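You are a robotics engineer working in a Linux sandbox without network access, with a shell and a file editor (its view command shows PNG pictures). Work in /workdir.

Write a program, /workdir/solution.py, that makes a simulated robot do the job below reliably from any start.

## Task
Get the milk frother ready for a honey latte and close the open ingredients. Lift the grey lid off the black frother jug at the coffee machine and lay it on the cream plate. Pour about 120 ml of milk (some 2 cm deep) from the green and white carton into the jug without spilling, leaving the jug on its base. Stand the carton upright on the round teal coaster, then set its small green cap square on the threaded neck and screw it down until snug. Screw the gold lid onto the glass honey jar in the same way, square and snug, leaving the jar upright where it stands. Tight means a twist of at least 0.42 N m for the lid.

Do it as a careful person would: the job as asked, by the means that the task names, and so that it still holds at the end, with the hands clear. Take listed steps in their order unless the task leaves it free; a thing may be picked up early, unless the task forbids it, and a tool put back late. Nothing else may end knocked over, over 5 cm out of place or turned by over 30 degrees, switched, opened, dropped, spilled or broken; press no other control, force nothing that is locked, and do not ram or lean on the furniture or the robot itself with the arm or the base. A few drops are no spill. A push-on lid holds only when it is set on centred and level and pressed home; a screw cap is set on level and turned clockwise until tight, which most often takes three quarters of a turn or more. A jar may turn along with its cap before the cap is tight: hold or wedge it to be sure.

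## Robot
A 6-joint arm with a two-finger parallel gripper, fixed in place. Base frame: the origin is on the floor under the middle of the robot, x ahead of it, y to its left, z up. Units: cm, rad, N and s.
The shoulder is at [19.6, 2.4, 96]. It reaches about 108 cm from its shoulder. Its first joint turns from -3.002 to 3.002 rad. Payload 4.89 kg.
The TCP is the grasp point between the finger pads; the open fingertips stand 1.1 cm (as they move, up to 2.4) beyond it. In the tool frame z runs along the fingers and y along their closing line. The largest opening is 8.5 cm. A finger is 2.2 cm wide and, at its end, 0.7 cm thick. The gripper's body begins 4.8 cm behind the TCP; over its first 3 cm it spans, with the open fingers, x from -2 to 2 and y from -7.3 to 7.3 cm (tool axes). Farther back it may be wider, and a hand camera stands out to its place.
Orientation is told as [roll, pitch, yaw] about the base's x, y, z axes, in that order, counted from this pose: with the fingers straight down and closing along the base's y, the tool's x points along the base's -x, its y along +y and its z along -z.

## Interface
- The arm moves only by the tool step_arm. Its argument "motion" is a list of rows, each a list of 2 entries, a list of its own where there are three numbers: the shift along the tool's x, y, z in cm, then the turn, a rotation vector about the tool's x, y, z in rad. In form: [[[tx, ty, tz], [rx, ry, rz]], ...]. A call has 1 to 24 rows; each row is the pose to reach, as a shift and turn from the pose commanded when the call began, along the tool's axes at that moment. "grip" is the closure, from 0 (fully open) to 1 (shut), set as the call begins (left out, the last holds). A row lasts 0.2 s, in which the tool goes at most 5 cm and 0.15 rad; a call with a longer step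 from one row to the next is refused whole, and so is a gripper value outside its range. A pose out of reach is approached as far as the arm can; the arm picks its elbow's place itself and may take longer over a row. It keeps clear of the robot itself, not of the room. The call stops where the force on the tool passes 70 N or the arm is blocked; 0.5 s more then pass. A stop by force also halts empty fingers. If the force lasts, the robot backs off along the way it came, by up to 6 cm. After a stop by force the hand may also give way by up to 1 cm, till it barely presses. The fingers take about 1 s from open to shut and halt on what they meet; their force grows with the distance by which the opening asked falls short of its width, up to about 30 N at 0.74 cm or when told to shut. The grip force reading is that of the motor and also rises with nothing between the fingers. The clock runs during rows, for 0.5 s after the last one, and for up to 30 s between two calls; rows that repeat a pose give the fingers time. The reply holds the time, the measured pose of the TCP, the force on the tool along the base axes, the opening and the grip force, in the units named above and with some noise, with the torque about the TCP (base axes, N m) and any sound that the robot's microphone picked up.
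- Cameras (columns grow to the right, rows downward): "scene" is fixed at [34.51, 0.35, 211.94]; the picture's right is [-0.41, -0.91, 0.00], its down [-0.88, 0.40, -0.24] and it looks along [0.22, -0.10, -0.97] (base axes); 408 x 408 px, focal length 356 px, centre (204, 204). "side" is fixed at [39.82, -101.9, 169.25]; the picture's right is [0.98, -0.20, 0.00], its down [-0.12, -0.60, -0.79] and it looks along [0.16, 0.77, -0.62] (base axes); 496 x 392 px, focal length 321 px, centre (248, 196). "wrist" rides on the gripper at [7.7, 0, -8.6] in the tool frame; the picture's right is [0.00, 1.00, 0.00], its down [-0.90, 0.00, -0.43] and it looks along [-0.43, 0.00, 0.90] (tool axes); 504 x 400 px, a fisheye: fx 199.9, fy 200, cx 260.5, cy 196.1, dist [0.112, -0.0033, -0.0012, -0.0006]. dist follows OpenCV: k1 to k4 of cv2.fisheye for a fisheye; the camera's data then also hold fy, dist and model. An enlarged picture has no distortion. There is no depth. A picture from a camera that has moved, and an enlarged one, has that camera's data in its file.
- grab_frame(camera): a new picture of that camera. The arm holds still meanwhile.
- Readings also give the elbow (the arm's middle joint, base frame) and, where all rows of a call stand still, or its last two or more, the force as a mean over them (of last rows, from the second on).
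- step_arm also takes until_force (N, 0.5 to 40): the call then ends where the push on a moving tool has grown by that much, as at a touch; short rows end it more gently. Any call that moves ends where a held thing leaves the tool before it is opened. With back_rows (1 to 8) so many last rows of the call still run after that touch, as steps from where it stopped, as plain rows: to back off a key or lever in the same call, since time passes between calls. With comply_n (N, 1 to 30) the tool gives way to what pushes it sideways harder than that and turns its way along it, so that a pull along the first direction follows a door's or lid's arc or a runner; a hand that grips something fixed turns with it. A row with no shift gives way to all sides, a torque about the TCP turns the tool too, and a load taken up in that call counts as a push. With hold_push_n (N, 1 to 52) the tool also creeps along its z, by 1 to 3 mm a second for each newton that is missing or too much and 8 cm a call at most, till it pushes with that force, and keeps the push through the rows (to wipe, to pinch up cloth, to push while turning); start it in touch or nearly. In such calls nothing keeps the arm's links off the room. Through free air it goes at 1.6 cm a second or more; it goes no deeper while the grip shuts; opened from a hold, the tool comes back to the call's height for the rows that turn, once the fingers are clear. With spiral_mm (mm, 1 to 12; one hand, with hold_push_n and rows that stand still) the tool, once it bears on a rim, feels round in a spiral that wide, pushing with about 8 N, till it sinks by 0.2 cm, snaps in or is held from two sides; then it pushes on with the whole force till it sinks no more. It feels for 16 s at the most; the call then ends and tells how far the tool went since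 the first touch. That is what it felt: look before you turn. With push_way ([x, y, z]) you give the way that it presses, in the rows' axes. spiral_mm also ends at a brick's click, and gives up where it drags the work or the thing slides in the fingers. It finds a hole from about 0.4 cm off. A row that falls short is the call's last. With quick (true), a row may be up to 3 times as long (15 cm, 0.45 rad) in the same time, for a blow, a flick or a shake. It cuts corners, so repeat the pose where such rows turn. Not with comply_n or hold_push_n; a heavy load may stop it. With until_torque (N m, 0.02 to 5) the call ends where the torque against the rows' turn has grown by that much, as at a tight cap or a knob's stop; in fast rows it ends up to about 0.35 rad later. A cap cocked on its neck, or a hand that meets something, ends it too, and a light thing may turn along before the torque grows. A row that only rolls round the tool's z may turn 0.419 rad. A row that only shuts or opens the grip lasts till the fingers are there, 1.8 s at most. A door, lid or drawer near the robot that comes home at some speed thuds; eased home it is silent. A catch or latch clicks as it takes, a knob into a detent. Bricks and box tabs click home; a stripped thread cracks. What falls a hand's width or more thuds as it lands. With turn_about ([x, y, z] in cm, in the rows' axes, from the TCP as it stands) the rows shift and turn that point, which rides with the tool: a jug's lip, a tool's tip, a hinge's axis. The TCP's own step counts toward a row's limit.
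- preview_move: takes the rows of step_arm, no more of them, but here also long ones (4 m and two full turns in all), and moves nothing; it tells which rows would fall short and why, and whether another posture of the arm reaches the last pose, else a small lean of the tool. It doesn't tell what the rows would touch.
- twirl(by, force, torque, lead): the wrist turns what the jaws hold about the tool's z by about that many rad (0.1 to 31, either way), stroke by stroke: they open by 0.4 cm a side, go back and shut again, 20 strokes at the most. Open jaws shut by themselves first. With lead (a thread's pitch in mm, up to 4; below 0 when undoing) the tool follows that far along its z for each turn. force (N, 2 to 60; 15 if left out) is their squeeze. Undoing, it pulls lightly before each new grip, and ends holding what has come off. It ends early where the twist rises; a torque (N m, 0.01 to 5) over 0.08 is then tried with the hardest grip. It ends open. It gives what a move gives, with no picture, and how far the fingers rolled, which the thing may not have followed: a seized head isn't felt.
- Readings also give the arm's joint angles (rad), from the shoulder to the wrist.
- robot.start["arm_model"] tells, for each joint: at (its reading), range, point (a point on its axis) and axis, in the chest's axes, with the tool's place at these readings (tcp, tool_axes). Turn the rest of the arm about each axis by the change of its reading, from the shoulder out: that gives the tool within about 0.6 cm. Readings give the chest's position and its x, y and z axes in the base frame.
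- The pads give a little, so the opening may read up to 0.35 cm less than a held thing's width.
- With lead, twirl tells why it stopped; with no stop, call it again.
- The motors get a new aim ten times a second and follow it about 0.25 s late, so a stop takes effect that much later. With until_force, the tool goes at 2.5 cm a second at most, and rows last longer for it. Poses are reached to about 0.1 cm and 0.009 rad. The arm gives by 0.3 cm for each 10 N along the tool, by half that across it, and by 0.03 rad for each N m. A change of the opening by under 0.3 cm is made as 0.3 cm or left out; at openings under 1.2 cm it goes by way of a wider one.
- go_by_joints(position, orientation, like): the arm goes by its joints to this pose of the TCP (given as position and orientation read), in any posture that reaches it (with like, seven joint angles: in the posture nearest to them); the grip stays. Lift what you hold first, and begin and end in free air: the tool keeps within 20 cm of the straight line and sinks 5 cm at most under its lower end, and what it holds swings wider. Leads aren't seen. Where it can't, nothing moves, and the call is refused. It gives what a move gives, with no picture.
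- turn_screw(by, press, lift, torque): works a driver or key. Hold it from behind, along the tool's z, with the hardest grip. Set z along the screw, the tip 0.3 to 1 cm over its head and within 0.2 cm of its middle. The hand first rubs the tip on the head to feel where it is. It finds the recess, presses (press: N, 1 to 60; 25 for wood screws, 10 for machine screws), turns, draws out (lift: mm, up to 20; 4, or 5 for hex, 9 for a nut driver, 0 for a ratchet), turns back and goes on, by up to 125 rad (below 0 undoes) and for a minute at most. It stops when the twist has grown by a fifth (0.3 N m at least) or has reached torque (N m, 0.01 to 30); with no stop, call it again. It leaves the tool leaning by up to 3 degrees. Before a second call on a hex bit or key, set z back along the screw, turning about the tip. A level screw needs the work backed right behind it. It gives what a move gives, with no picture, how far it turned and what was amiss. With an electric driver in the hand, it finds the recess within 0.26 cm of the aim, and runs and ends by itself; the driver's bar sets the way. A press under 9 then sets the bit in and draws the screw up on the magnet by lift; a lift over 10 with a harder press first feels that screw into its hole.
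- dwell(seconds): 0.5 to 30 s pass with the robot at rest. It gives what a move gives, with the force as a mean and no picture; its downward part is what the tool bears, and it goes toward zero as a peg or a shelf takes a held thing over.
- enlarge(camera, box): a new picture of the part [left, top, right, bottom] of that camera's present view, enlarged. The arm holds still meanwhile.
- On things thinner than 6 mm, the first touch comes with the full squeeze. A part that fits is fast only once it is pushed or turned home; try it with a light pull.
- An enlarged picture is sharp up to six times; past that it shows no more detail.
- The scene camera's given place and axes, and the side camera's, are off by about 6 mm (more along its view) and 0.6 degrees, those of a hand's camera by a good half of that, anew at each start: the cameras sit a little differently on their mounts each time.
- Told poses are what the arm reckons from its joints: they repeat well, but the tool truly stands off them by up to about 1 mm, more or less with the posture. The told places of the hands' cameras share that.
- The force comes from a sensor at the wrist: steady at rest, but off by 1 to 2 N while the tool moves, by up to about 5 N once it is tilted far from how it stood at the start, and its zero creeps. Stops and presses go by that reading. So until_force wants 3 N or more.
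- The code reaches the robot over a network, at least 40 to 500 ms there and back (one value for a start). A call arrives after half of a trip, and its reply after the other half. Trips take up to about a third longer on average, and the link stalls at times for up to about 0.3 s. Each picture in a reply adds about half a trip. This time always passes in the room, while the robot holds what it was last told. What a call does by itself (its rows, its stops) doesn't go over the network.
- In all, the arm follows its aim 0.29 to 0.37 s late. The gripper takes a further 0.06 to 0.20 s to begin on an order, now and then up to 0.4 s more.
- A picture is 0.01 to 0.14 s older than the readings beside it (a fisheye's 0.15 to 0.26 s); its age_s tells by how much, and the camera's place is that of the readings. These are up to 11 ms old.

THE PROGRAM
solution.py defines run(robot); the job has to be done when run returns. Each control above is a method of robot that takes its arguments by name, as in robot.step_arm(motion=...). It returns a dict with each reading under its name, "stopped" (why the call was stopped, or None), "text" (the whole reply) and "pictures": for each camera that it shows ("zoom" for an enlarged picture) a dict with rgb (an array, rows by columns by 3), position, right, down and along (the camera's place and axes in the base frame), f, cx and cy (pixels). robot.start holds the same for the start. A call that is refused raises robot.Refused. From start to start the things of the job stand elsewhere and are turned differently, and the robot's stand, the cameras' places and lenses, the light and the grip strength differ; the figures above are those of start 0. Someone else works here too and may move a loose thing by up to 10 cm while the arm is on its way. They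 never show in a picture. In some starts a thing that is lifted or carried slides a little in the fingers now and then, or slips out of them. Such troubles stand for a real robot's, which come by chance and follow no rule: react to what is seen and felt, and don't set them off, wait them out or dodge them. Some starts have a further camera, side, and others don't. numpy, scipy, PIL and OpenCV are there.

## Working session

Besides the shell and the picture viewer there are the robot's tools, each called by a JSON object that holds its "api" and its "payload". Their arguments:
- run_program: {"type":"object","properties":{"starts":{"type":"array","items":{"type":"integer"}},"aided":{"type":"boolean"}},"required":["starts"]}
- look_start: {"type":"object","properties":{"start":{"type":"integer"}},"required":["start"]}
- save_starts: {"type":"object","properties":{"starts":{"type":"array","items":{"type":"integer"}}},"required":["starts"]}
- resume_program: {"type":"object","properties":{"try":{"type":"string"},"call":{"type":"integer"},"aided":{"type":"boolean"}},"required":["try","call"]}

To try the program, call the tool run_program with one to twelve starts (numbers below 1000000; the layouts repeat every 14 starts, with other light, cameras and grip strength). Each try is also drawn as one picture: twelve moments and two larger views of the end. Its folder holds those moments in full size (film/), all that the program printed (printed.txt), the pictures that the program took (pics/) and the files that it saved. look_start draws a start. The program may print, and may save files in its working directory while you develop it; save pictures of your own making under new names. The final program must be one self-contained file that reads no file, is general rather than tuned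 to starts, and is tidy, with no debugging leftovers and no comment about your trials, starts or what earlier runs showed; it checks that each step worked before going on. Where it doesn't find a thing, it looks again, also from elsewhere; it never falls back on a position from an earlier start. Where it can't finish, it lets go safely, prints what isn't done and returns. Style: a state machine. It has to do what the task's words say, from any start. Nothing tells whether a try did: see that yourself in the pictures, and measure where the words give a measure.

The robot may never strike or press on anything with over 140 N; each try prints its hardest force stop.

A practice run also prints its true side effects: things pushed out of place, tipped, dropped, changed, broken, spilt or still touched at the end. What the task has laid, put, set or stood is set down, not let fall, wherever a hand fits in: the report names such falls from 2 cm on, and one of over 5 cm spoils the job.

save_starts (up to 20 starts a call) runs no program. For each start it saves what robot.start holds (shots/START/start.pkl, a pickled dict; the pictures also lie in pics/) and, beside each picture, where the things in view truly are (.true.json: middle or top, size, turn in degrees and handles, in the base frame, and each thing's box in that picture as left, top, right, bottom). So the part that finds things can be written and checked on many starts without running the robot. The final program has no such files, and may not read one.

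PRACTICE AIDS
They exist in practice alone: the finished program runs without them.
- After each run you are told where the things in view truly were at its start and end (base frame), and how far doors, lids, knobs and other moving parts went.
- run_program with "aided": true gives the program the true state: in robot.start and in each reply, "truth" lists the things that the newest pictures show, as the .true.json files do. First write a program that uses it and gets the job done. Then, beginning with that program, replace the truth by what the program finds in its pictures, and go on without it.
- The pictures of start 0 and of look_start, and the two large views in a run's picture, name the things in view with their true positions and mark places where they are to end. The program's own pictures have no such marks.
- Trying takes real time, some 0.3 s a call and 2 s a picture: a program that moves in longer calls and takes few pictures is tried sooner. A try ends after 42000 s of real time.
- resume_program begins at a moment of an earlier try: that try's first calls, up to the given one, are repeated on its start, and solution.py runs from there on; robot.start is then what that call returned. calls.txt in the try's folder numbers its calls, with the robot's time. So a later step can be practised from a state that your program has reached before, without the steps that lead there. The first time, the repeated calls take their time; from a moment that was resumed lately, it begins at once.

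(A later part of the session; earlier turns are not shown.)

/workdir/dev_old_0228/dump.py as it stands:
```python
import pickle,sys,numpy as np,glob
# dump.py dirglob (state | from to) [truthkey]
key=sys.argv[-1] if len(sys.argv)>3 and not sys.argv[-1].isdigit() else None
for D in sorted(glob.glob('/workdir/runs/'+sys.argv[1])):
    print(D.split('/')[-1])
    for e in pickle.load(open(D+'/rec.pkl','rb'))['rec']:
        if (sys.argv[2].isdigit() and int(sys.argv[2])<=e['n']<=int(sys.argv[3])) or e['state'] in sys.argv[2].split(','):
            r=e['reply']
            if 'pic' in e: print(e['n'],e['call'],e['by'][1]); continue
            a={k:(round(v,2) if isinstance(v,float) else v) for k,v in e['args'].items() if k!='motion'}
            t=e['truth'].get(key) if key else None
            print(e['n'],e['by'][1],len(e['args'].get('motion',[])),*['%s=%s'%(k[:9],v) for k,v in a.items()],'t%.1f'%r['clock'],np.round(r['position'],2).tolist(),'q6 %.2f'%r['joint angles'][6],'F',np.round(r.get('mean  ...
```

{"api": "run_program", "payload": {"starts": [42,43,44,45,46,47], "aided": true}}

```text
start 42: the program ran to its end; ended at 324 s after 174 calls; force stops 0; side effects: none; picture: runs/020_start42/film.png
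truly, at the start (base frame, cm): frother lid middle [72.0, 19.2, 118.0], turned 0.0 degrees; side plate middle [82.9, -35.3, 92.6], turned 76.0 degrees; milk carton middle [56.1, -22.1, 103.1], turned 87.0 degrees; frother jug middle [72.0, 19.2, 110.5], turned 0.0 degrees; coaster middle [44.7, -56.6, 91.9], turned 118.0 degrees; preserve jar middle [80.0, -14.9, 96.4], turned -137.0 degrees
truly, at the end (base frame, cm): frother lid middle [82.9, -35.3, 93.8], turned -9.0 degrees; side plate middle [82.9, -35.3, 92.6], turned 76.0 degrees; milk carton middle [44.6, -56.6, 103.9], turned 28.0 degrees; frother jug middle [72.0, 19.2, 110.5], turned 0.0 degrees; coaster middle [44.7, -56.6, 91.9], turned 117.0 degrees; preserve jar middle [80.2, -15.0, 96.4], turned -153.0 degrees; lid middle [80.2, -15.0, 100.9], turned 38.0 degrees; milk frother base middle [72.0, 19.2, 102.0], turned -90.0 degrees; milk frother base cord middle [90.3, 20.8, 99.8]; frother plug middle [102.3, 18.5, 103.5], turned -90.0 degrees; pod drawer stand middle [81.5, 26.6, 95.4], turned -90.0 degrees; pod drawer middle [77.7, 26.6, 93.3], slid to 0.01 (shut 0.0, open 24.0)
truly, parts that move: coffee machine lid turns from 0 (shut) to 80 (open) degrees: -0 at the start, -0 to -0 on the way, -0 at the end; brew button slides from 0 (shut) to 2 (open) mm: -0 at the start, -0 to -0 on the way, -0 at the end; cup size dial turns from -50 (shut) to 50 (open) degrees: -0 at the start, -0 to -0 on the way, -0 at the end; pod drawer slides from 0 (shut) to 240 (open) mm: 0.1 at the start, 0.1 to 0.1 on the way, 0.1 at the end; wash program dial turns from -90 (shut) to 45 (open) degrees: -90 at the start, -90 to -90 on the way, -90 at the end; frother button slides from 0 (shut) to 2 (open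) mm: -0 at the start, -0 to -0 on the way, -0 at the end; dishwasher cancel button slides from 0 (shut) to 2 (open) mm: -0 at the start, -0 to -0 on the way, -0 at the end; dishwasher start button slides from 0 (shut) to 2 (open) mm: -0 at the start, -0 to -0 on the way, -0 at the end
Done, with 120 ml in the jug.
S 33 carton 825 t 324

start 43: the program ran to its end; ended at 367 s after 170 calls; force stops 0; side effects: none; picture: runs/020_start43/film.png
truly, at the start (base frame, cm): frother lid middle [72.0, 19.2, 118.0], turned 0.0 degrees; side plate middle [88.0, -35.2, 92.6], turned 109.0 degrees; milk carton middle [51.4, -15.5, 103.1], turned 113.0 degrees; frother jug middle [72.0, 19.2, 110.5], turned 0.0 degrees; coaster middle [43.3, -44.0, 91.9], turned 111.0 degrees; preserve jar middle [70.2, -13.4, 96.4], turned -123.0 degrees; coffee machine lid middle [73.1, 32.8, 128.4], turned to -0.0 degrees (shut 0.0, open 80.0); coffee machine plug middle [68.5, 41.7, 123.5], turned 0.0 degrees
truly, at the end (base frame, cm): frother lid middle [88.0, -35.2, 93.8], turned -41.0 degrees; side plate middle [88.0, -35.2, 92.6], turned 109.0 degrees; milk carton middle [43.3, -43.9, 103.9], turned 41.0 degrees; frother jug middle [72.0, 19.2, 110.5], turned 0.0 degrees; coaster middle [43.3, -44.0, 91.9], turned 111.0 degrees; preserve jar middle [70.4, -13.6, 96.4], turned -150.0 degrees; lid middle [43.3, -43.8, 115.4], turned 96.0 degrees; lid middle [70.4, -13.6, 100.9], turned 17.0 degrees
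truly, parts that move: coffee machine lid turns from 0 (shut) to 80 (open) degrees: -0 at the start, -0 to -0 on the way, -0 at the end; brew button slides from 0 (shut) to 2 (open) mm: -0 at the start, -0 to -0 on the way, -0 at the end; cup size dial turns from -50 (shut) to 50 (open) degrees: -0 at the start, -0 to -0 on the way, -0 at the end; wash program dial turns from -90 (shut) to 45 (open) degrees: -90 at the start, -90 to -90 on the way, -90 at the end; pod drawer slides from 0 (shut) to 240 (open) mm: 0.1 at the start, 0.1 to 0.1 on the way, 0.1 at the end; frother button slides from 0 (shut) to 2 (open) mm: -0 at the start, -0 to -0 on the way, -0 at the end; coffee corner top drawer slides from 0 (shut) to 420 (open) mm: 0 at the start, 0 to 0 on the way, 0 at the end
Done, with 120 ml in the jug.
S 30 carton 688 t 367

start 44: the program ran to its end; ended at 294 s after 171 calls; force stops 0; side effects: none; picture: runs/020_start44/film.png
truly, at the start (base frame, cm): frother lid middle [67.0, 19.2, 118.0], turned 0.0 degrees; side plate middle [71.5, -45.6, 92.6], turned 20.0 degrees; milk carton middle [57.6, -25.4, 103.1], turned -173.0 degrees; frother jug middle [67.0, 19.2, 110.5], turned 0.0 degrees; coaster middle [40.9, -55.6, 91.9], turned 88.0 degrees; preserve jar middle [81.8, -3.4, 96.4], turned -148.0 degrees
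truly, at the end (base frame, cm): frother lid middle [71.5, -45.7, 93.8], turned -30.0 degrees; side plate middle [71.5, -45.6, 92.6], turned 20.0 degrees; milk carton middle [40.7, -55.8, 103.9], turned 111.0 degrees; frother jug middle [67.0, 19.2, 110.5], turned 0.0 degrees; coaster middle [40.9, -55.6, 91.9], turned 88.0 degrees; preserve jar middle [82.0, -3.8, 96.4], turned -176.0 degrees; lid middle [40.7, -55.8, 115.4], turned 111.0 degrees
truly, parts that move: coffee machine lid turns from 0 (shut) to 80 (open) degrees: -0 at the start, -0 to -0 on the way, -0 at the end; brew button slides from 0 (shut) to 2 (open) mm: -0 at the start, -0 to -0 on the way, -0 at the end; cup size dial turns from -50 (shut) to 50 (open) degrees: -0 at the start, -0 to -0 on the way, -0 at the end; pod drawer slides from 0 (shut) to 240 (open) mm: 0.1 at the start, 0.1 to 0.1 on the way, 0.1 at the end; frother button slides from 0 (shut) to 2 (open) mm: -0 at the start, -0 to -0 on the way, -0 at the end
Done, with 120 ml in the jug.
S 27 carton 725 t 294

start 45: the program ran to its end; ended at 309 s after 173 calls; force stops 0; side effects: none; picture: runs/020_start45/film.png
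truly, at the start (base frame, cm): frother lid middle [72.0, 24.2, 118.0], turned 0.0 degrees; side plate middle [80.3, -29.2, 92.6], turned -160.0 degrees; milk carton middle [43.2, -9.0, 103.1], turned -120.0 degrees; frother jug middle [72.0, 24.2, 110.5], turned 0.0 degrees; coaster middle [49.1, -39.4, 91.9], turned 167.0 degrees; preserve jar middle [65.2, -8.7, 96.4], turned 15.0 degrees
truly, at the end (base frame, cm): frother lid middle [80.3, -29.2, 93.8], turned -50.0 degrees; side plate middle [80.3, -29.2, 92.6], turned -159.0 degrees; milk carton middle [49.2, -39.3, 103.9], turned 139.0 degrees; frother jug middle [72.0, 24.2, 110.5], turned 0.0 degrees; coaster middle [49.1, -39.4, 91.9], turned 167.0 degrees; preserve jar middle [65.2, -8.8, 96.4], turned 4.0 degrees; lid middle [49.2, -39.3, 115.4], turned 169.0 degrees; lid middle [65.2, -8.8, 100.9], turned 30.0 degrees
truly, parts that move: coffee machine lid turns from 0 (shut) to 80 (open) degrees: -0 at the start, -0 to -0 on the way, -0 at the end; cup size dial turns from -50 (shut) to 50 (open) degrees: -0 at the start, -0 to -0 on the way, -0 at the end; pod drawer slides from 0 (shut) to 240 (open) mm: 0.1 at the start, 0.1 to 0.1 on the way, 0.1 at the end; wash program dial turns from -90 (shut) to 45 (open) degrees: -90 at the start, -90 to -90 on the way, -90 at the end; frother button slides from 0 (shut) to 2 (open) mm: -0 at the start, -0 to -0 on the way, -0 at the end; dishwasher start button slides from 0 (shut) to 2 (open) mm: -0 at the start, -0 to -0 on the way, -0 at the end; dishwasher cancel button slides from 0 (shut) to 2 (open) mm: -0 at the start, -0 to -0 on the way, -0 at the end
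Done, with 120 ml in the jug.
S 32 carton 645 t 308

start 46: the program ran to its end; ended at 312 s after 178 calls; force stops 0; side effects: none; picture: runs/020_start46/film.png
truly, at the start (base frame, cm): frother lid middle [72.0, 14.2, 118.0], turned 0.0 degrees; side plate middle [89.5, -40.9, 92.6], turned -176.0 degrees; milk carton middle [73.5, -9.4, 103.1], turned -4.0 degrees; frother jug middle [72.0, 14.2, 110.5], turned 0.0 degrees; coaster middle [46.3, -53.3, 91.9], turned 105.0 degrees; preserve jar middle [84.7, -15.1, 96.4], turned -86.0 degrees
truly, at the end (base frame, cm): frother lid middle [89.5, -40.7, 93.8], turned -57.0 degrees; side plate middle [89.5, -40.9, 92.6], turned -177.0 degrees; milk carton middle [46.7, -53.5, 103.9], turned -58.0 degrees; frother jug middle [72.0, 14.2, 110.5], turned 0.0 degrees; coaster middle [46.3, -53.3, 91.9], turned 104.0 degrees; preserve jar middle [84.9, -15.2, 96.4], turned -98.0 degrees; lid middle [46.7, -53.5, 115.4], turned 115.0 degrees
truly, parts that move: coffee machine lid turns from 0 (shut) to 80 (open) degrees: -0 at the start, -0 to -0 on the way, -0 at the end; brew button slides from 0 (shut) to 2 (open) mm: -0 at the start, -0 to -0 on the way, -0 at the end; cup size dial turns from -50 (shut) to 50 (open) degrees: -0 at the start, -0 to -0 on the way, -0 at the end; pod drawer slides from 0 (shut) to 240 (open) mm: 0.1 at the start, 0.1 to 0.1 on the way, 0.1 at the end; coffee corner top drawer slides from 0 (shut) to 420 (open) mm: 0 at the start, 0 to 0 on the way, 0 at the end; frother button slides from 0 (shut) to 2 (open) mm: -0 at the start, -0 to -0 on the way, -0 at the end; wash program dial turns from -90 (shut) to 45 (open) degrees: -90 at the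 start, -90 to -90 on the way, -90 at the end; dishwasher start button slides from 0 (shut) to 2 (open) mm: -0 at the start, -0 to -0 on the way, -0 at the end
Done, with 120 ml in the jug.
S 27 carton 640 t 312

start 47: the program ran to its end; ended at 274 s after 152 calls; force stops 0; side effects: none; picture: runs/020_start47/film.png
truly, at the start (base frame, cm): frother lid middle [77.0, 24.2, 118.0], turned 0.0 degrees; side plate middle [82.7, -41.9, 92.6], turned -126.0 degrees; milk carton middle [65.5, -21.8, 103.1], turned -19.0 degrees; frother jug middle [77.0, 24.2, 110.5], turned 0.0 degrees; coaster middle [43.3, -61.4, 91.9], turned -6.0 degrees; preserve jar middle [65.6, 1.9, 96.4], turned 131.0 degrees
truly, at the end (base frame, cm): frother lid middle [82.8, -41.9, 93.8], turned -28.0 degrees; side plate middle [82.7, -41.9, 92.6], turned -126.0 degrees; milk carton middle [65.6, -21.9, 103.1], turned -14.0 degrees; frother jug middle [77.0, 24.2, 110.5], turned 0.0 degrees; coaster middle [43.3, -61.4, 91.9], turned -6.0 degrees; preserve jar middle [65.6, 1.9, 96.4], turned 131.0 degrees; lid middle [55.0, -25.0, 92.0], turned 0.0 degrees; lid middle [53.0, 5.0, 92.2], turned 0.0 degrees
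truly, parts that move: coffee machine lid turns from 0 (shut) to 80 (open) degrees: -0 at the start, -0 to -0 on the way, -0 at the end; brew button slides from 0 (shut) to 2 (open) mm: -0 at the start, -0 to -0 on the way, -0 at the end; cup size dial turns from -50 (shut) to 50 (open) degrees: -0 at the start, -0 to -0 on the way, -0 at the end; pod drawer slides from 0 (shut) to 240 (open) mm: 0.1 at the start, 0.1 to 0.1 on the way, 0.1 at the end; wash program dial turns from -90 (shut) to 45 (open) degrees: -90 at the start, -90 to -90 on the way, -90 at the end
take_carton: the fingers missed the carton
take_carton: the fingers missed the carton
take_carton: the fingers missed the carton
take_carton: the fingers missed the carton
take_carton: the fingers missed the carton
Not done: pour 120 ml of milk into the jug; stand the carton on the coaster; screw the cap onto the carton; screw the gold lid tight onto the jar
S 41 carton 0 t 273
```

```bash
cd /workdir && python dev/dump.py 020_start47 take_carton 'milk carton' | head -40; cat runs/020_start47/log.txt
```

```text
020_start47
40 grip 2 grip=0.0 t76.6 | 77.90 -42.30 103.18 q-0.83 F 1.5 -0.9 -0.2 T0.05 w8.53 g0    | 65.5 -21.8 103.1 y-19 t0
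41 go 15 t80.6 | 65.49 -21.86 123.88 q-0.66 F 0.3 -0.7 -0.1 T0.00 w8.53 g0    | 65.5 -21.8 103.1 y-19 t0
42 pic spot
43 pic measure
44 pic take_carton
45 go 19 t86.4 | 57.29 -19.14 107.66 q-0.23 F 1.3 -2.4 0.3 T0.19 w8.53 g0    | 65.5 -21.8 103.1 y-19 t0
46 shift 4 t88.1 | 57.27 -19.14 108.67 q-0.23 F 1.5 -2.6 -0.1 T0.18 w8.53 g0    | 65.5 -21.8 103.1 y-19 t0
47 weight 2 t89.4 | 57.27 -19.14 108.67 q-0.23 F 1.3 -2.6 -0.3 T0.21 w8.53 g0    | 65.5 -21.8 103.1 y-19 t0
48 shift 4 t91.1 | 57.30 -19.12 107.72 q-0.23 F 1.2 -2.8 0.3 T0.24 w8.53 g0    | 65.5 -21.8 103.1 y-19 t0
49 weight 2 t92.3 | 57.29 -19.12 107.72 q-0.23 F 1.2 -2.7 0.2 T0.25 w8.53 g0    | 65.5 -21.8 103.1 y-19 t0
50 shift 4 t94.0 | 57.29 -19.12 108.69 q-0.23 F 1.5 -2.6 -0.6 T0.18 w8.53 g0    | 65.5 -21.8 103.1 y-19 t0
51 weight 2 t95.3 | 57.29 -19.12 108.69 q-0.23 F 1.4 -2.7 -0.7 T0.18 w8.53 g0    | 65.5 -21.8 103.1 y-19 t0
52 shift 4 t97.0 | 57.28 -19.12 107.69 q-0.23 F 1.6 -2.4 0.2 T0.19 w8.53 g0    | 65.5 -21.8 103.1 y-19 t0
53 weight 2 t98.3 | 57.28 -19.12 107.69 q-0.23 F 1.4 -2.4 0.1 T0.21 w8.53 g0    | 65.5 -21.8 103.1 y-19 t0
54 pic take_carton
55 go 8 t101.3 | 64.89 -21.66 103.49 q-0.18 F 1.2 -2.2 0.1 T0.15 w8.53 g0    | 65.5 -21.8 103.1 y-19 t0
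56 grip 2 grip=0.27 t103.9 | 64.90 -21.62 103.55 q-0.18 F -0.2 -2.0 0.3 T0.15 w6.45 g16    | 65.6 -21.8 103.2 y-19 t0
57 grip 2 grip=0.0 t105.6 | 64.90 -21.62 103.54 q-0.18 F 0.8 -2.2 -0.1 T0.15 w8.53 g0    | 65.5 -21.8 103.1 y-19 t0
58 grip 2 grip=0.29 t108.0 | 64.86 -21.61 103.58 q-0.18 F -0.4 -2.2 1.9 T0.20 w6.37 g17    | 65.5 -21.8 103.2 y-19 t0
59 grip 2 grip=0.0 t109.6 | 64.95 -21.61 103.46 q-0.18 F 0.7 -2.7 0.7 T0.23 w8.53 g0    | 65.5 -21.8 103.1 y-19 t0
60 grip 2 grip=0.31 t111.9 | 64.90 -21.62 103.50 q-0.18 F 1.0 -2.9 0.3 T0.30 w6.29 g21    | 65.5 -21.8 103.1 y-19 t0
61 grip 2 grip=0.0 t113.7 | 64.90 -21.63 103.49 q-0.18 F 1.3 -2.7 0.0 T0.24 w8.53 g0    | 65.5 -21.8 103.1 y-19 t0
64 grip 2 grip=0.0 t118.9 | 58.18 -19.38 107.10 q-0.22 F 1.7 -2.5 0.1 T0.18 w8.53 g0    | 65.5 -21.8 103.1 y-19 t0
65 go 18 t123.5 | 65.43 -21.81 123.78 q-0.24 F 0.2 0.9 0.4 T0.01 w8.53 g0    | 65.5 -21.8 103.1 y-19 t0
66 pic spot
67 pic measure
68 pic take_carton
69 go 18 t129.2 | 57.14 -19.50 107.63 q-0.27 F 1.5 -2.5 -0.2 T0.20 w8.53 g0    | 65.5 -21.8 103.1 y-19 t0
70 shift 4 t130.9 | 57.12 -19.53 108.63 q-0.27 F 1.2 -2.4 -0.3 T0.21 w8.53 g0    | 65.5 -21.8 103.1 y-19 t0
71 weight 2 t132.2 | 57.12 -19.53 108.63 q-0.27 F 1.2 -2.3 -0.2 T0.20 w8.53 g0    | 65.5 -21.8 103.1 y-19 t0
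72 shift 4 t133.8 | 57.12 -19.54 107.67 q-0.27 F 0.7 -2.5 0.2 T0.24 w8.53 g0    | 65.5 -21.8 103.1 y-19 t0
73 weight 2 t135.1 | 57.11 -19.54 107.68 q-0.27 F 1.1 -2.6 0.1 T0.20 w8.53 g0    | 65.5 -21.8 103.1 y-19 t0
74 shift 4 t136.8 | 57.10 -19.58 108.70 q-0.27 F 1.7 -2.6 -0.8 T0.18 w8.53 g0    | 65.5 -21.8 103.1 y-19 t0
75 weight 2 t138.1 | 57.10 -19.58 108.70 q-0.27 F 1.6 -2.7 -0.7 T0.19 w8.53 g0    | 65.5 -21.8 103.1 y-19 t0
76 shift 4 t139.8 | 57.11 -19.56 107.74 q-0.27 F 1.1 -2.2 -0.3 T0.18 w8.53 g0    | 65.5 -21.8 103.1 y-19 t0
77 weight 2 t141.1 | 57.11 -19.55 107.74 q-0.27 F 1.1 -2.3 -0.3 T0.21 w8.53 g0    | 65.5 -21.8 103.1 y-19 t0
78 pic take_carton
79 go 8 t143.9 | 64.84 -21.59 103.45 q-0.21 F 1.2 -2.3 -0.1 T0.19 w8.53 g0    | 65.5 -21.8 103.1 y-19 t0
80 grip 2 grip=0.27 t145.8 | 64.86 -21.62 103.50 q-0.21 F 0.1 -3.0 0.1 T0.18 w6.37 g13    | 65.6 -21.8 103.2 y-18 t0
find_things call 8 t 14 cpu 1.1 gold lid 0.57
calibrate_camera call 17 t 32 cpu 0.4 gold lid 0.57
take_jug_lid call 27 t 53 cpu 0.2 gold lid 0.57
lay_jug_lid call 37 t 74 cpu 0.3 gold lid 0.57
check_jug_lid call 39 t 74 cpu 0.1 gold lid 0.57
  !! take_carton Trouble('the fingers missed the carton') @ [('take_carton', 1157), ('take_hold', 979)]
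take_carton call 61 t 114 cpu 0.4 gold lid 0.57
recover call 63 t 118 cpu 0.0 gold lid 0.57
  !! take_carton Trouble('the fingers missed the carton') @ [('take_carton', 1157), ('take_hold', 979)]
take_carton call 83 t 152 cpu 0.3 gold lid 0.57
recover call 85 t 156 cpu 0.0 gold lid 0.57
  !! take_carton Trouble('the fingers missed the carton') @ [('take_carton', 1157), ('take_hold', 979)]
take_carton call 105 t 190 cpu 0.3 gold lid 0.57
recover call 107 t 194 cpu 0.0 gold lid 0.57
  !! take_carton Trouble('the fingers missed the carton') @ [('take_carton', 1157), ('take_hold', 979)]
take_carton call 127 t 229 cpu 0.3 gold lid 0.57
recover call 129 t 233 cpu 0.0 gold lid 0.57
  !! take_carton Trouble('the fingers missed the carton') @ [('take_carton', 1157), ('take_hold', 979)]
take_carton call 149 t 266 cpu 0.3 gold lid 0.57
recover call 151 t 270 cpu 0.0 gold lid 0.57
give_up call 151 t 270 cpu 0.0 gold lid 0.57
withdraw call 152 t 273 cpu 0.0 gold lid 0.57
```

```bash
cd /workdir && python dev/dump.py '020_start4[2-6]' screw_gold_lid,tighten_gold_lid 'preserve jar' | grep -v "pic\| go "
```

```text
020_start42
151 feel 19 force=4.0 t278.4 | 80.03 -15.00 102.68 q-2.85 F 0.3 0.2 0.5 T0.00 w6.12 g33 d0.00 STOP13 force on  | 80.0 -15.0 96.4 y-137 t0
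152 twist 4 hold=10.0 t279.9 | 80.03 -15.00 102.67 q-2.85 F 0.1 0.7 8.7 T-0.05 w6.09 g32 d0.00   | 80.0 -15.0 96.4 y-137 t0
154 twist 4 hold=18.0 t281.7 | 80.02 -15.00 102.67 q-2.85 F -0.8 1.2 15.8 T-0.06 w6.09 g32 d0.00   | 80.0 -15.0 96.4 y-137 t0
155 twist 24 hold=18.0 torque=0.22 t287.3 | 79.97 -14.94 102.41 q-0.45 F -5.1 0.9 16.8 T0.06 w6.09 g32 d0.00   | 80.0 -15.0 96.4 y-137 t0
156 twist 24 hold=18.0 torque=0.1 t292.4 | 80.14 -14.94 102.24 q1.61 F 1.2 0.9 0.8 T-0.05 w6.09 g32 d0.00 STOP23 torque grew  | 80.1 -15.0 96.4 y-141 t0
157 twist 6 hold=18.0 t294.4 | 80.14 -14.94 102.24 q1.60 F 0.3 1.4 15.1 T-0.08 w6.09 g32 d0.00   | 80.1 -15.0 96.4 y-141 t0
158 twist 4 hold=18.0 t296.0 | 80.15 -14.97 102.22 q1.69 F -2.7 0.0 18.5 T0.17 w6.09 g32 d0.00   | 80.1 -15.1 96.4 y-146 t0
159 twist 4 hold=18.0 t297.6 | 80.19 -14.98 102.21 q1.79 F 1.1 0.7 18.5 T0.20 w6.09 g32 d0.00   | 80.2 -15.1 96.4 y-151 t0
160 relax 2 t298.8 | 80.19 -14.98 102.21 q1.79 F 1.0 0.7 4.0 T0.06 w6.09 g32 d0.00   | 80.2 -15.1 96.4 y-151 t0
161 grip 2 grip=0.11 t300.4 | 80.18 -14.97 102.08 q1.80 F 0.6 0.9 0.8 T-0.01 w7.59 g0    | 80.2 -15.1 96.4 y-151 t0
162 shift 9 t302.9 | 80.15 -14.93 109.93 q1.81 F 0.9 0.3 -0.3 T-0.01 w7.59 g0    | 80.2 -15.1 96.4 y-151 t0
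163 grip 2 grip=0.0 t304.5 | 80.15 -14.93 109.93 q1.81 F 0.7 0.3 -0.4 T-0.01 w8.50 g0    | 80.2 -15.1 96.4 y-151 t0
168 feel 15 force=6.0 t312.0 | 80.21 -15.14 98.24 q1.81 F 1.0 0.8 0.7 T0.00 w8.50 g0    | 80.2 -15.1 96.4 y-151 t0
169 feel 13 force=6.0 t314.7 | 80.15 -15.09 96.91 q1.81 F 0.4 1.2 0.8 T0.01 w8.57 g0  STOP10 force on  | 80.2 -15.1 96.4 y-151 t0
170 twist 12 hold=52.0 t317.9 | 80.26 -15.12 96.80 q1.80 F -4.1 3.1 41.1 T0.02 w8.71 g3    | 80.2 -15.1 96.4 y-151 t0
171 twist 4 hold=52.0 t319.5 | 80.25 -15.12 96.79 q1.89 F -5.7 2.2 51.8 T0.43 w8.71 g3    | 80.2 -15.1 96.4 y-151 t0
172 twist 4 hold=52.0 t321.0 | 80.27 -15.12 96.79 q1.99 F -5.0 1.8 51.5 T0.54 w8.71 g3    | 80.2 -15.1 96.4 y-152 t0
173 relax 2 t322.2 | 80.22 -15.09 96.85 q2.00 F 0.3 1.2 10.1 T0.16 w8.61 g1    | 80.2 -15.1 96.4 y-153 t0
174 shift 9 t323.5 | 80.20 -15.07 99.53 q2.02 F 0.7 0.6 -0.3 T-0.01 w8.50 g0  STOP4 held thing  | 80.2 -15.0 96.4 y-153 t0
020_start43
145 feel 19 force=4.0 t302.2 | 70.24 -13.48 102.73 q-2.85 F -0.4 -0.9 0.9 T0.03 w6.12 g30 d-0.04 STOP13 force on  | 70.1 -13.4 96.4 y-123 t0
146 twist 4 hold=10.0 t304.0 | 70.23 -13.50 102.73 q-2.85 F -1.3 -2.0 9.0 T0.06 w6.12 g30 d-0.04   | 70.1 -13.4 96.4 y-123 t0
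148 twist 4 hold=18.0 t306.4 | 70.22 -13.50 102.72 q-2.85 F -2.6 -2.0 16.4 T0.07 w6.12 g30 d-0.02   | 70.1 -13.4 96.4 y-123 t0
149 twist 24 hold=18.0 torque=0.09 t313.8 | 70.12 -13.36 102.59 q-0.46 F -6.3 1.3 16.5 T0.08 w6.12 g30 d-0.02   | 70.2 -13.3 96.4 y-125 t0
150 twist 24 hold=18.0 torque=0.08 t322.2 | 70.41 -13.52 102.43 q1.73 F -1.0 0.6 1.4 T0.01 w6.09 g29 d-0.02 STOP24 torque grew  | 70.4 -13.6 96.4 y-137 t0
151 twist 6 hold=18.0 t324.4 | 70.43 -13.55 102.43 q1.72 F -2.0 0.4 15.1 T0.02 w6.09 g29 d-0.02   | 70.4 -13.6 96.4 y-137 t0
152 twist 4 hold=18.0 t326.3 | 70.44 -13.56 102.43 q1.81 F -2.3 0.3 18.5 T0.28 w6.09 g30 d-0.02   | 70.4 -13.6 96.4 y-142 t0
153 twist 4 hold=18.0 t328.1 | 70.48 -13.56 102.40 q1.91 F -2.3 0.3 18.3 T0.28 w6.09 g30 d-0.02   | 70.4 -13.6 96.4 y-148 t0
154 relax 2 t329.6 | 70.49 -13.56 102.41 q1.92 F -0.4 -0.3 2.5 T0.10 w6.09 g29 d-0.02   | 70.4 -13.6 96.4 y-148 t0
155 grip 2 grip=0.11 t331.4 | 70.43 -13.56 102.39 q1.92 F -0.3 0.1 0.4 T0.03 w7.60 g0    | 70.4 -13.6 96.4 y-148 t0
156 shift 9 t334.3 | 70.40 -13.55 110.34 q1.93 F -0.1 -0.2 -0.3 T0.03 w7.60 g0    | 70.4 -13.6 96.4 y-148 t0
157 grip 2 grip=0.0 t335.9 | 70.40 -13.55 110.33 q1.93 F -0.3 -0.2 -0.3 T0.02 w8.52 g0    | 70.4 -13.6 96.4 y-148 t0
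162 feel 15 force=6.0 t344.8 | 70.52 -13.49 98.46 q1.93 F -0.2 -0.2 0.3 T0.03 w8.52 g0    | 70.4 -13.6 96.4 y-148 t0
163 feel 13 force=6.0 t347.9 | 70.52 -13.53 96.91 q1.93 F -0.7 -0.3 0.8 T0.04 w8.57 g0  STOP12 force on  | 70.4 -13.6 96.4 y-148 t0
164 twist 12 hold=52.0 t351.3 | 70.62 -13.56 96.82 q1.93 F -4.5 0.4 41.5 T0.03 w8.72 g4    | 70.4 -13.6 96.4 y-148 t0
165 twist 4 hold=52.0 t353.1 | 70.63 -13.56 96.81 q2.02 F -2.5 0.6 50.6 T0.49 w8.72 g4    | 70.4 -13.6 96.4 y-148 t0
166 twist 4 hold=52.0 t354.9 | 70.63 -13.58 96.80 q2.12 F -2.5 -0.6 50.7 T0.64 w8.72 g4    | 70.4 -13.6 96.4 y-149 t0
167 relax 2 t356.5 | 70.54 -13.55 96.85 q2.13 F 2.2 -1.9 6.1 T0.04 w8.64 g2    | 70.4 -13.6 96.4 y-150 t0
168 shift 9 t358.0 | 70.41 -13.49 99.50 q2.15 F -0.3 0.1 -0.2 T0.00 w8.52 g0  STOP4 held thing  | 70.4 -13.6 96.4 y-150 t0
020_start44
146 feel 19 force=4.0 t243.6 | 81.81 -3.46 102.63 q-2.85 F -1.3 -0.3 0.2 T0.00 w6.04 g26 d-0.02 STOP15 force on  | 81.7 -3.4 96.4 y-148 t0
147 twist 4 hold=10.0 t245.0 | 81.81 -3.46 102.63 q-2.85 F -1.4 -0.1 8.8 T-0.04 w6.04 g27 d-0.02   | 81.7 -3.4 96.4 y-148 t0
149 twist 4 hold=17.01 t246.6 | 81.81 -3.46 102.62 q-2.85 F -1.8 -0.1 15.5 T-0.03 w6.04 g27 d-0.02   | 81.7 -3.4 96.4 y-148 t0
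150 twist 24 hold=17.01 torque=0.19 t252.5 | 81.81 -3.36 102.44 q-0.46 F -3.2 3.8 16.4 T0.07 w6.04 g26 d-0.02   | 81.9 -3.3 96.4 y-152 t0
151 twist 24 hold=17.01 torque=0.09 t257.8 | 82.03 -3.60 102.27 q1.78 F 0.7 -0.4 1.2 T-0.04 w6.04 g26 d-0.02 STOP24 torque grew  | 82.0 -3.7 96.4 y-162 t0
152 twist 6 hold=17.01 t259.7 | 82.02 -3.59 102.26 q1.77 F -0.1 -0.0 15.0 T0.01 w6.04 g27 d-0.02   | 82.0 -3.7 96.4 y-162 t0
153 twist 4 hold=17.01 t261.1 | 82.01 -3.65 102.24 q1.87 F 0.0 -0.6 16.2 T0.21 w6.04 g26 d-0.02   | 82.0 -3.8 96.4 y-167 t0
154 twist 4 hold=17.01 t262.6 | 81.99 -3.65 102.22 q1.97 F -0.9 0.7 16.1 T0.23 w6.04 g26 d-0.02   | 81.9 -3.8 96.4 y-173 t0
155 relax 2 t263.6 | 81.99 -3.62 102.22 q1.98 F 0.3 -1.9 3.1 T0.00 w6.04 g27 d-0.02   | 81.9 -3.7 96.4 y-174 t0
156 grip 2 grip=0.12 t265.5 | 81.98 -3.63 102.22 q1.98 F 0.3 -0.3 -0.1 T0.00 w7.53 g0    | 81.9 -3.7 96.4 y-174 t0
157 shift 9 t267.9 | 81.97 -3.56 110.02 q1.98 F 0.3 -0.4 -0.4 T0.00 w7.53 g0    | 81.9 -3.7 96.4 y-174 t0
158 grip 2 grip=0.0 t269.2 | 81.97 -3.56 110.01 q1.98 F 0.1 -0.4 -0.4 T0.00 w8.53 g0    | 81.9 -3.7 96.4 y-174 t0
163 feel 15 force=6.0 t276.0 | 81.92 -3.80 98.29 q1.98 F 0.0 -0.3 0.5 T0.02 w8.53 g0    | 81.9 -3.7 96.4 y-174 t0
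164 feel 13 force=6.0 t278.7 | 81.89 -3.78 96.86 q1.98 F -0.6 -0.1 0.9 T0.02 w8.56 g0  STOP11 force on  | 81.9 -3.7 96.4 y-174 t0
165 twist 12 hold=52.0 t281.7 | 82.00 -3.76 96.78 q1.98 F -3.3 -0.1 41.6 T0.04 w8.71 g3    | 81.9 -3.7 96.4 y-174 t0
166 twist 4 hold=52.0 t283.2 | 82.01 -3.75 96.78 q2.06 F -4.4 1.7 52.0 T0.47 w8.71 g1    | 81.9 -3.7 96.4 y-174 t0
167 twist 4 hold=52.0 t284.6 | 82.03 -3.76 96.77 q2.16 F -4.1 1.6 51.6 T0.58 w8.71 g3    | 82.0 -3.7 96.4 y-175 t0
168 relax 2 t285.7 | 81.97 -3.76 96.82 q2.18 F 1.5 0.3 9.8 T0.14 w8.65 g1    | 82.0 -3.8 96.4 y-176 t0
169 shift 9 t288.1 | 81.99 -3.78 104.36 q2.20 F 0.4 -0.6 -0.3 T-0.01 w8.53 g0    | 82.0 -3.8 96.4 y-176 t0
020_start45
148 feel 19 force=4.0 t258.5 | 65.21 -8.68 102.68 q-2.85 F -1.5 -0.1 0.0 T0.00 w6.03 g32 d0.00 STOP14 force on  | 65.1 -8.7 96.4 y15 t0
149 twist 4 hold=10.0 t260.0 | 65.18 -8.70 102.68 q-2.86 F -2.8 0.2 9.5 T0.07 w6.03 g32 d0.00   | 65.1 -8.7 96.4 y15 t0
151 twist 4 hold=18.0 t261.7 | 65.18 -8.69 102.68 q-2.85 F -3.7 0.7 16.5 T0.05 w6.03 g32 d0.00   | 65.1 -8.7 96.4 y15 t0
152 twist 24 hold=18.0 torque=0.11 t267.2 | 65.24 -8.67 102.53 q-0.45 F -2.8 1.6 17.0 T0.09 w6.03 g32 d0.00   | 65.1 -8.7 96.4 y14 t0
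153 twist 24 hold=18.0 torque=0.08 t271.9 | 65.27 -8.71 102.40 q1.46 F -1.2 0.2 1.4 T-0.05 w6.03 g31 d0.00 STOP21 torque grew  | 65.2 -8.7 96.4 y17 t0
154 twist 6 hold=18.0 t273.9 | 65.27 -8.71 102.39 q1.45 F -2.4 0.8 16.0 T0.02 w6.03 g31 d0.00   | 65.2 -8.7 96.4 y18 t0
155 twist 4 hold=18.0 t275.4 | 65.28 -8.75 102.40 q1.54 F -2.1 0.0 17.2 T0.28 w6.03 g31 d0.00   | 65.2 -8.8 96.4 y13 t0
156 twist 4 hold=18.0 t276.9 | 65.27 -8.74 102.39 q1.64 F -2.8 -1.4 17.5 T0.24 w6.03 g31 d0.00   | 65.2 -8.8 96.4 y7 t0
157 relax 2 t278.0 | 65.26 -8.74 102.40 q1.65 F -0.6 -0.3 0.2 T0.08 w6.03 g31 d0.00   | 65.2 -8.7 96.4 y7 t0
158 grip 2 grip=0.12 t279.6 | 65.26 -8.74 102.39 q1.65 F -0.6 -0.3 -0.1 T0.00 w7.51 g0    | 65.2 -8.7 96.4 y7 t0
159 shift 9 t282.1 | 65.29 -8.71 110.40 q1.66 F -0.4 0.2 -0.7 T-0.01 w7.51 g0    | 65.2 -8.7 96.4 y7 t0
160 grip 2 grip=0.0 t283.4 | 65.29 -8.71 110.40 q1.66 F -0.6 0.1 -0.8 T-0.01 w8.53 g0    | 65.2 -8.7 96.4 y7 t0
165 feel 15 force=6.0 t290.5 | 65.34 -8.71 98.43 q1.66 F -0.6 -0.1 0.0 T0.01 w8.53 g0    | 65.2 -8.7 96.4 y7 t0
166 feel 13 force=6.0 t293.4 | 65.29 -8.67 96.91 q1.66 F -0.8 -0.2 0.6 T0.03 w8.55 g0  STOP11 force on  | 65.2 -8.7 96.4 y7 t0
167 twist 12 hold=52.0 t296.5 | 65.39 -8.70 96.82 q1.66 F -7.5 2.6 42.4 T0.20 w8.73 g2    | 65.2 -8.7 96.4 y6 t0
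168 twist 4 hold=52.0 t298.1 | 65.39 -8.72 96.81 q1.74 F -8.5 2.3 54.0 T0.49 w8.73 g3    | 65.2 -8.8 96.4 y6 t0
169 twist 4 hold=52.0 t299.6 | 65.46 -8.68 96.82 q1.84 F -6.2 3.4 50.5 T0.52 w8.73 g2    | 65.2 -8.8 96.4 y5 t0
170 relax 2 t300.7 | 65.36 -8.68 96.89 q1.86 F -0.2 -0.7 2.3 T0.08 w8.55 g0    | 65.2 -8.8 96.4 y4 t0
171 shift 9 t301.8 | 65.27 -8.68 99.40 q1.87 F 0.0 -0.2 -0.9 T0.01 w8.53 g0  STOP3 held thing  | 65.2 -8.8 96.4 y4 t0
020_start46
149 feel 19 force=4.0 t254.5 | 84.78 -15.19 102.16 q-2.85 F 1.5 -0.9 1.9 T0.00 w6.12 g26 d-0.50 STOP14 force on  | 84.8 -15.1 96.4 y-86 t0
150 twist 4 hold=10.0 t256.0 | 84.81 -15.21 102.14 q-2.85 F 2.1 -1.1 8.4 T-0.01 w6.12 g26 d-0.50   | 84.8 -15.1 96.4 y-86 t0
152 relax 2 t257.3 | 84.80 -15.17 102.15 q-2.85 F 1.4 -2.7 2.0 T0.02 w6.12 g26 d-0.52   | 84.8 -15.1 96.4 y-86 t0
153 grip 2 grip=0.11 t258.8 | 84.80 -15.16 102.15 q-2.85 F 0.8 -1.2 1.3 T0.00 w7.60 g0    | 84.8 -15.1 96.4 y-86 t0
155 grip 2 grip=1.0 t262.4 | 84.79 -15.16 102.69 q-2.85 F 0.6 -0.5 1.1 T0.02 w6.12 g27    | 84.8 -15.1 96.4 y-86 t0
157 twist 4 hold=17.07 t264.1 | 84.78 -15.16 102.69 q-2.85 F 0.6 -0.1 13.3 T0.02 w6.12 g27 d0.00   | 84.8 -15.1 96.4 y-86 t0
158 twist 24 hold=17.07 torque=0.14 t271.1 | 84.79 -15.15 102.51 q-0.45 F -1.3 0.6 16.3 T0.07 w6.12 g27 d0.00   | 84.8 -15.1 96.4 y-86 t0
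159 twist 24 hold=17.07 torque=0.09 t275.9 | 84.78 -15.19 102.37 q1.47 F 1.9 -0.6 1.4 T-0.01 w6.12 g27 d0.00 STOP21 torque grew  | 84.8 -15.1 96.4 y-85 t0
160 twist 6 hold=17.07 t277.8 | 84.78 -15.19 102.36 q1.46 F 1.9 -0.3 14.8 T0.05 w6.12 g27 d0.00   | 84.8 -15.1 96.4 y-85 t0
161 twist 4 hold=17.07 t279.3 | 84.77 -15.21 102.32 q1.55 F 0.0 -0.9 14.8 T0.17 w6.12 g27 d0.00   | 84.8 -15.2 96.4 y-90 t0
162 twist 4 hold=17.07 t280.9 | 84.80 -15.21 102.30 q1.66 F -0.9 -0.4 16.4 T0.12 w6.12 g27 d0.00   | 84.8 -15.2 96.4 y-95 t0
163 relax 2 t282.0 | 84.83 -15.21 102.31 q1.66 F -0.2 -0.6 3.6 T0.02 w6.12 g27 d0.00   | 84.8 -15.2 96.4 y-95 t0
164 grip 2 grip=0.11 t283.5 | 84.82 -15.24 102.19 q1.66 F -0.2 -0.5 1.8 T0.02 w7.63 g0    | 84.8 -15.2 96.4 y-95 t0
165 shift 9 t286.0 | 84.83 -15.21 110.09 q1.67 F 0.4 -0.3 0.7 T0.01 w7.63 g0    | 84.8 -15.2 96.4 y-95 t0
166 grip 2 grip=0.0 t287.3 | 84.83 -15.22 110.09 q1.67 F 0.3 -0.2 0.7 T0.00 w8.52 g0    | 84.8 -15.2 96.4 y-95 t0
171 feel 15 force=6.0 t294.4 | 84.92 -15.19 98.38 q1.67 F 0.5 -0.4 1.6 T0.04 w8.52 g0    | 84.8 -15.2 96.4 y-95 t0
172 feel 13 force=6.0 t297.2 | 84.84 -15.19 96.96 q1.67 F 0.1 -0.2 1.9 T0.02 w8.57 g0  STOP11 force on  | 84.8 -15.2 96.4 y-95 t0
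173 twist 12 hold=52.0 t300.4 | 84.95 -15.20 96.84 q1.67 F -5.2 1.9 41.6 T0.03 w8.72 g2    | 84.8 -15.2 96.4 y-95 t0
174 twist 4 hold=52.0 t301.9 | 84.95 -15.22 96.83 q1.76 F -7.9 2.7 52.2 T0.43 w8.72 g2    | 84.8 -15.2 96.4 y-95 t0
175 twist 4 hold=52.0 t303.4 | 84.98 -15.21 96.82 q1.85 F -6.4 1.7 52.3 T0.54 w8.72 g2    | 84.8 -15.2 96.4 y-97 t0
176 relax 2 t304.5 | 84.93 -15.20 96.88 q1.87 F 1.5 -0.6 11.9 T0.11 w8.64 g1    | 84.8 -15.2 96.4 y-97 t0
177 shift 9 t307.0 | 85.01 -15.18 104.37 q1.88 F 0.0 -0.4 0.4 T0.00 w8.52 g0    | 84.9 -15.2 96.4 y-98 t0
```

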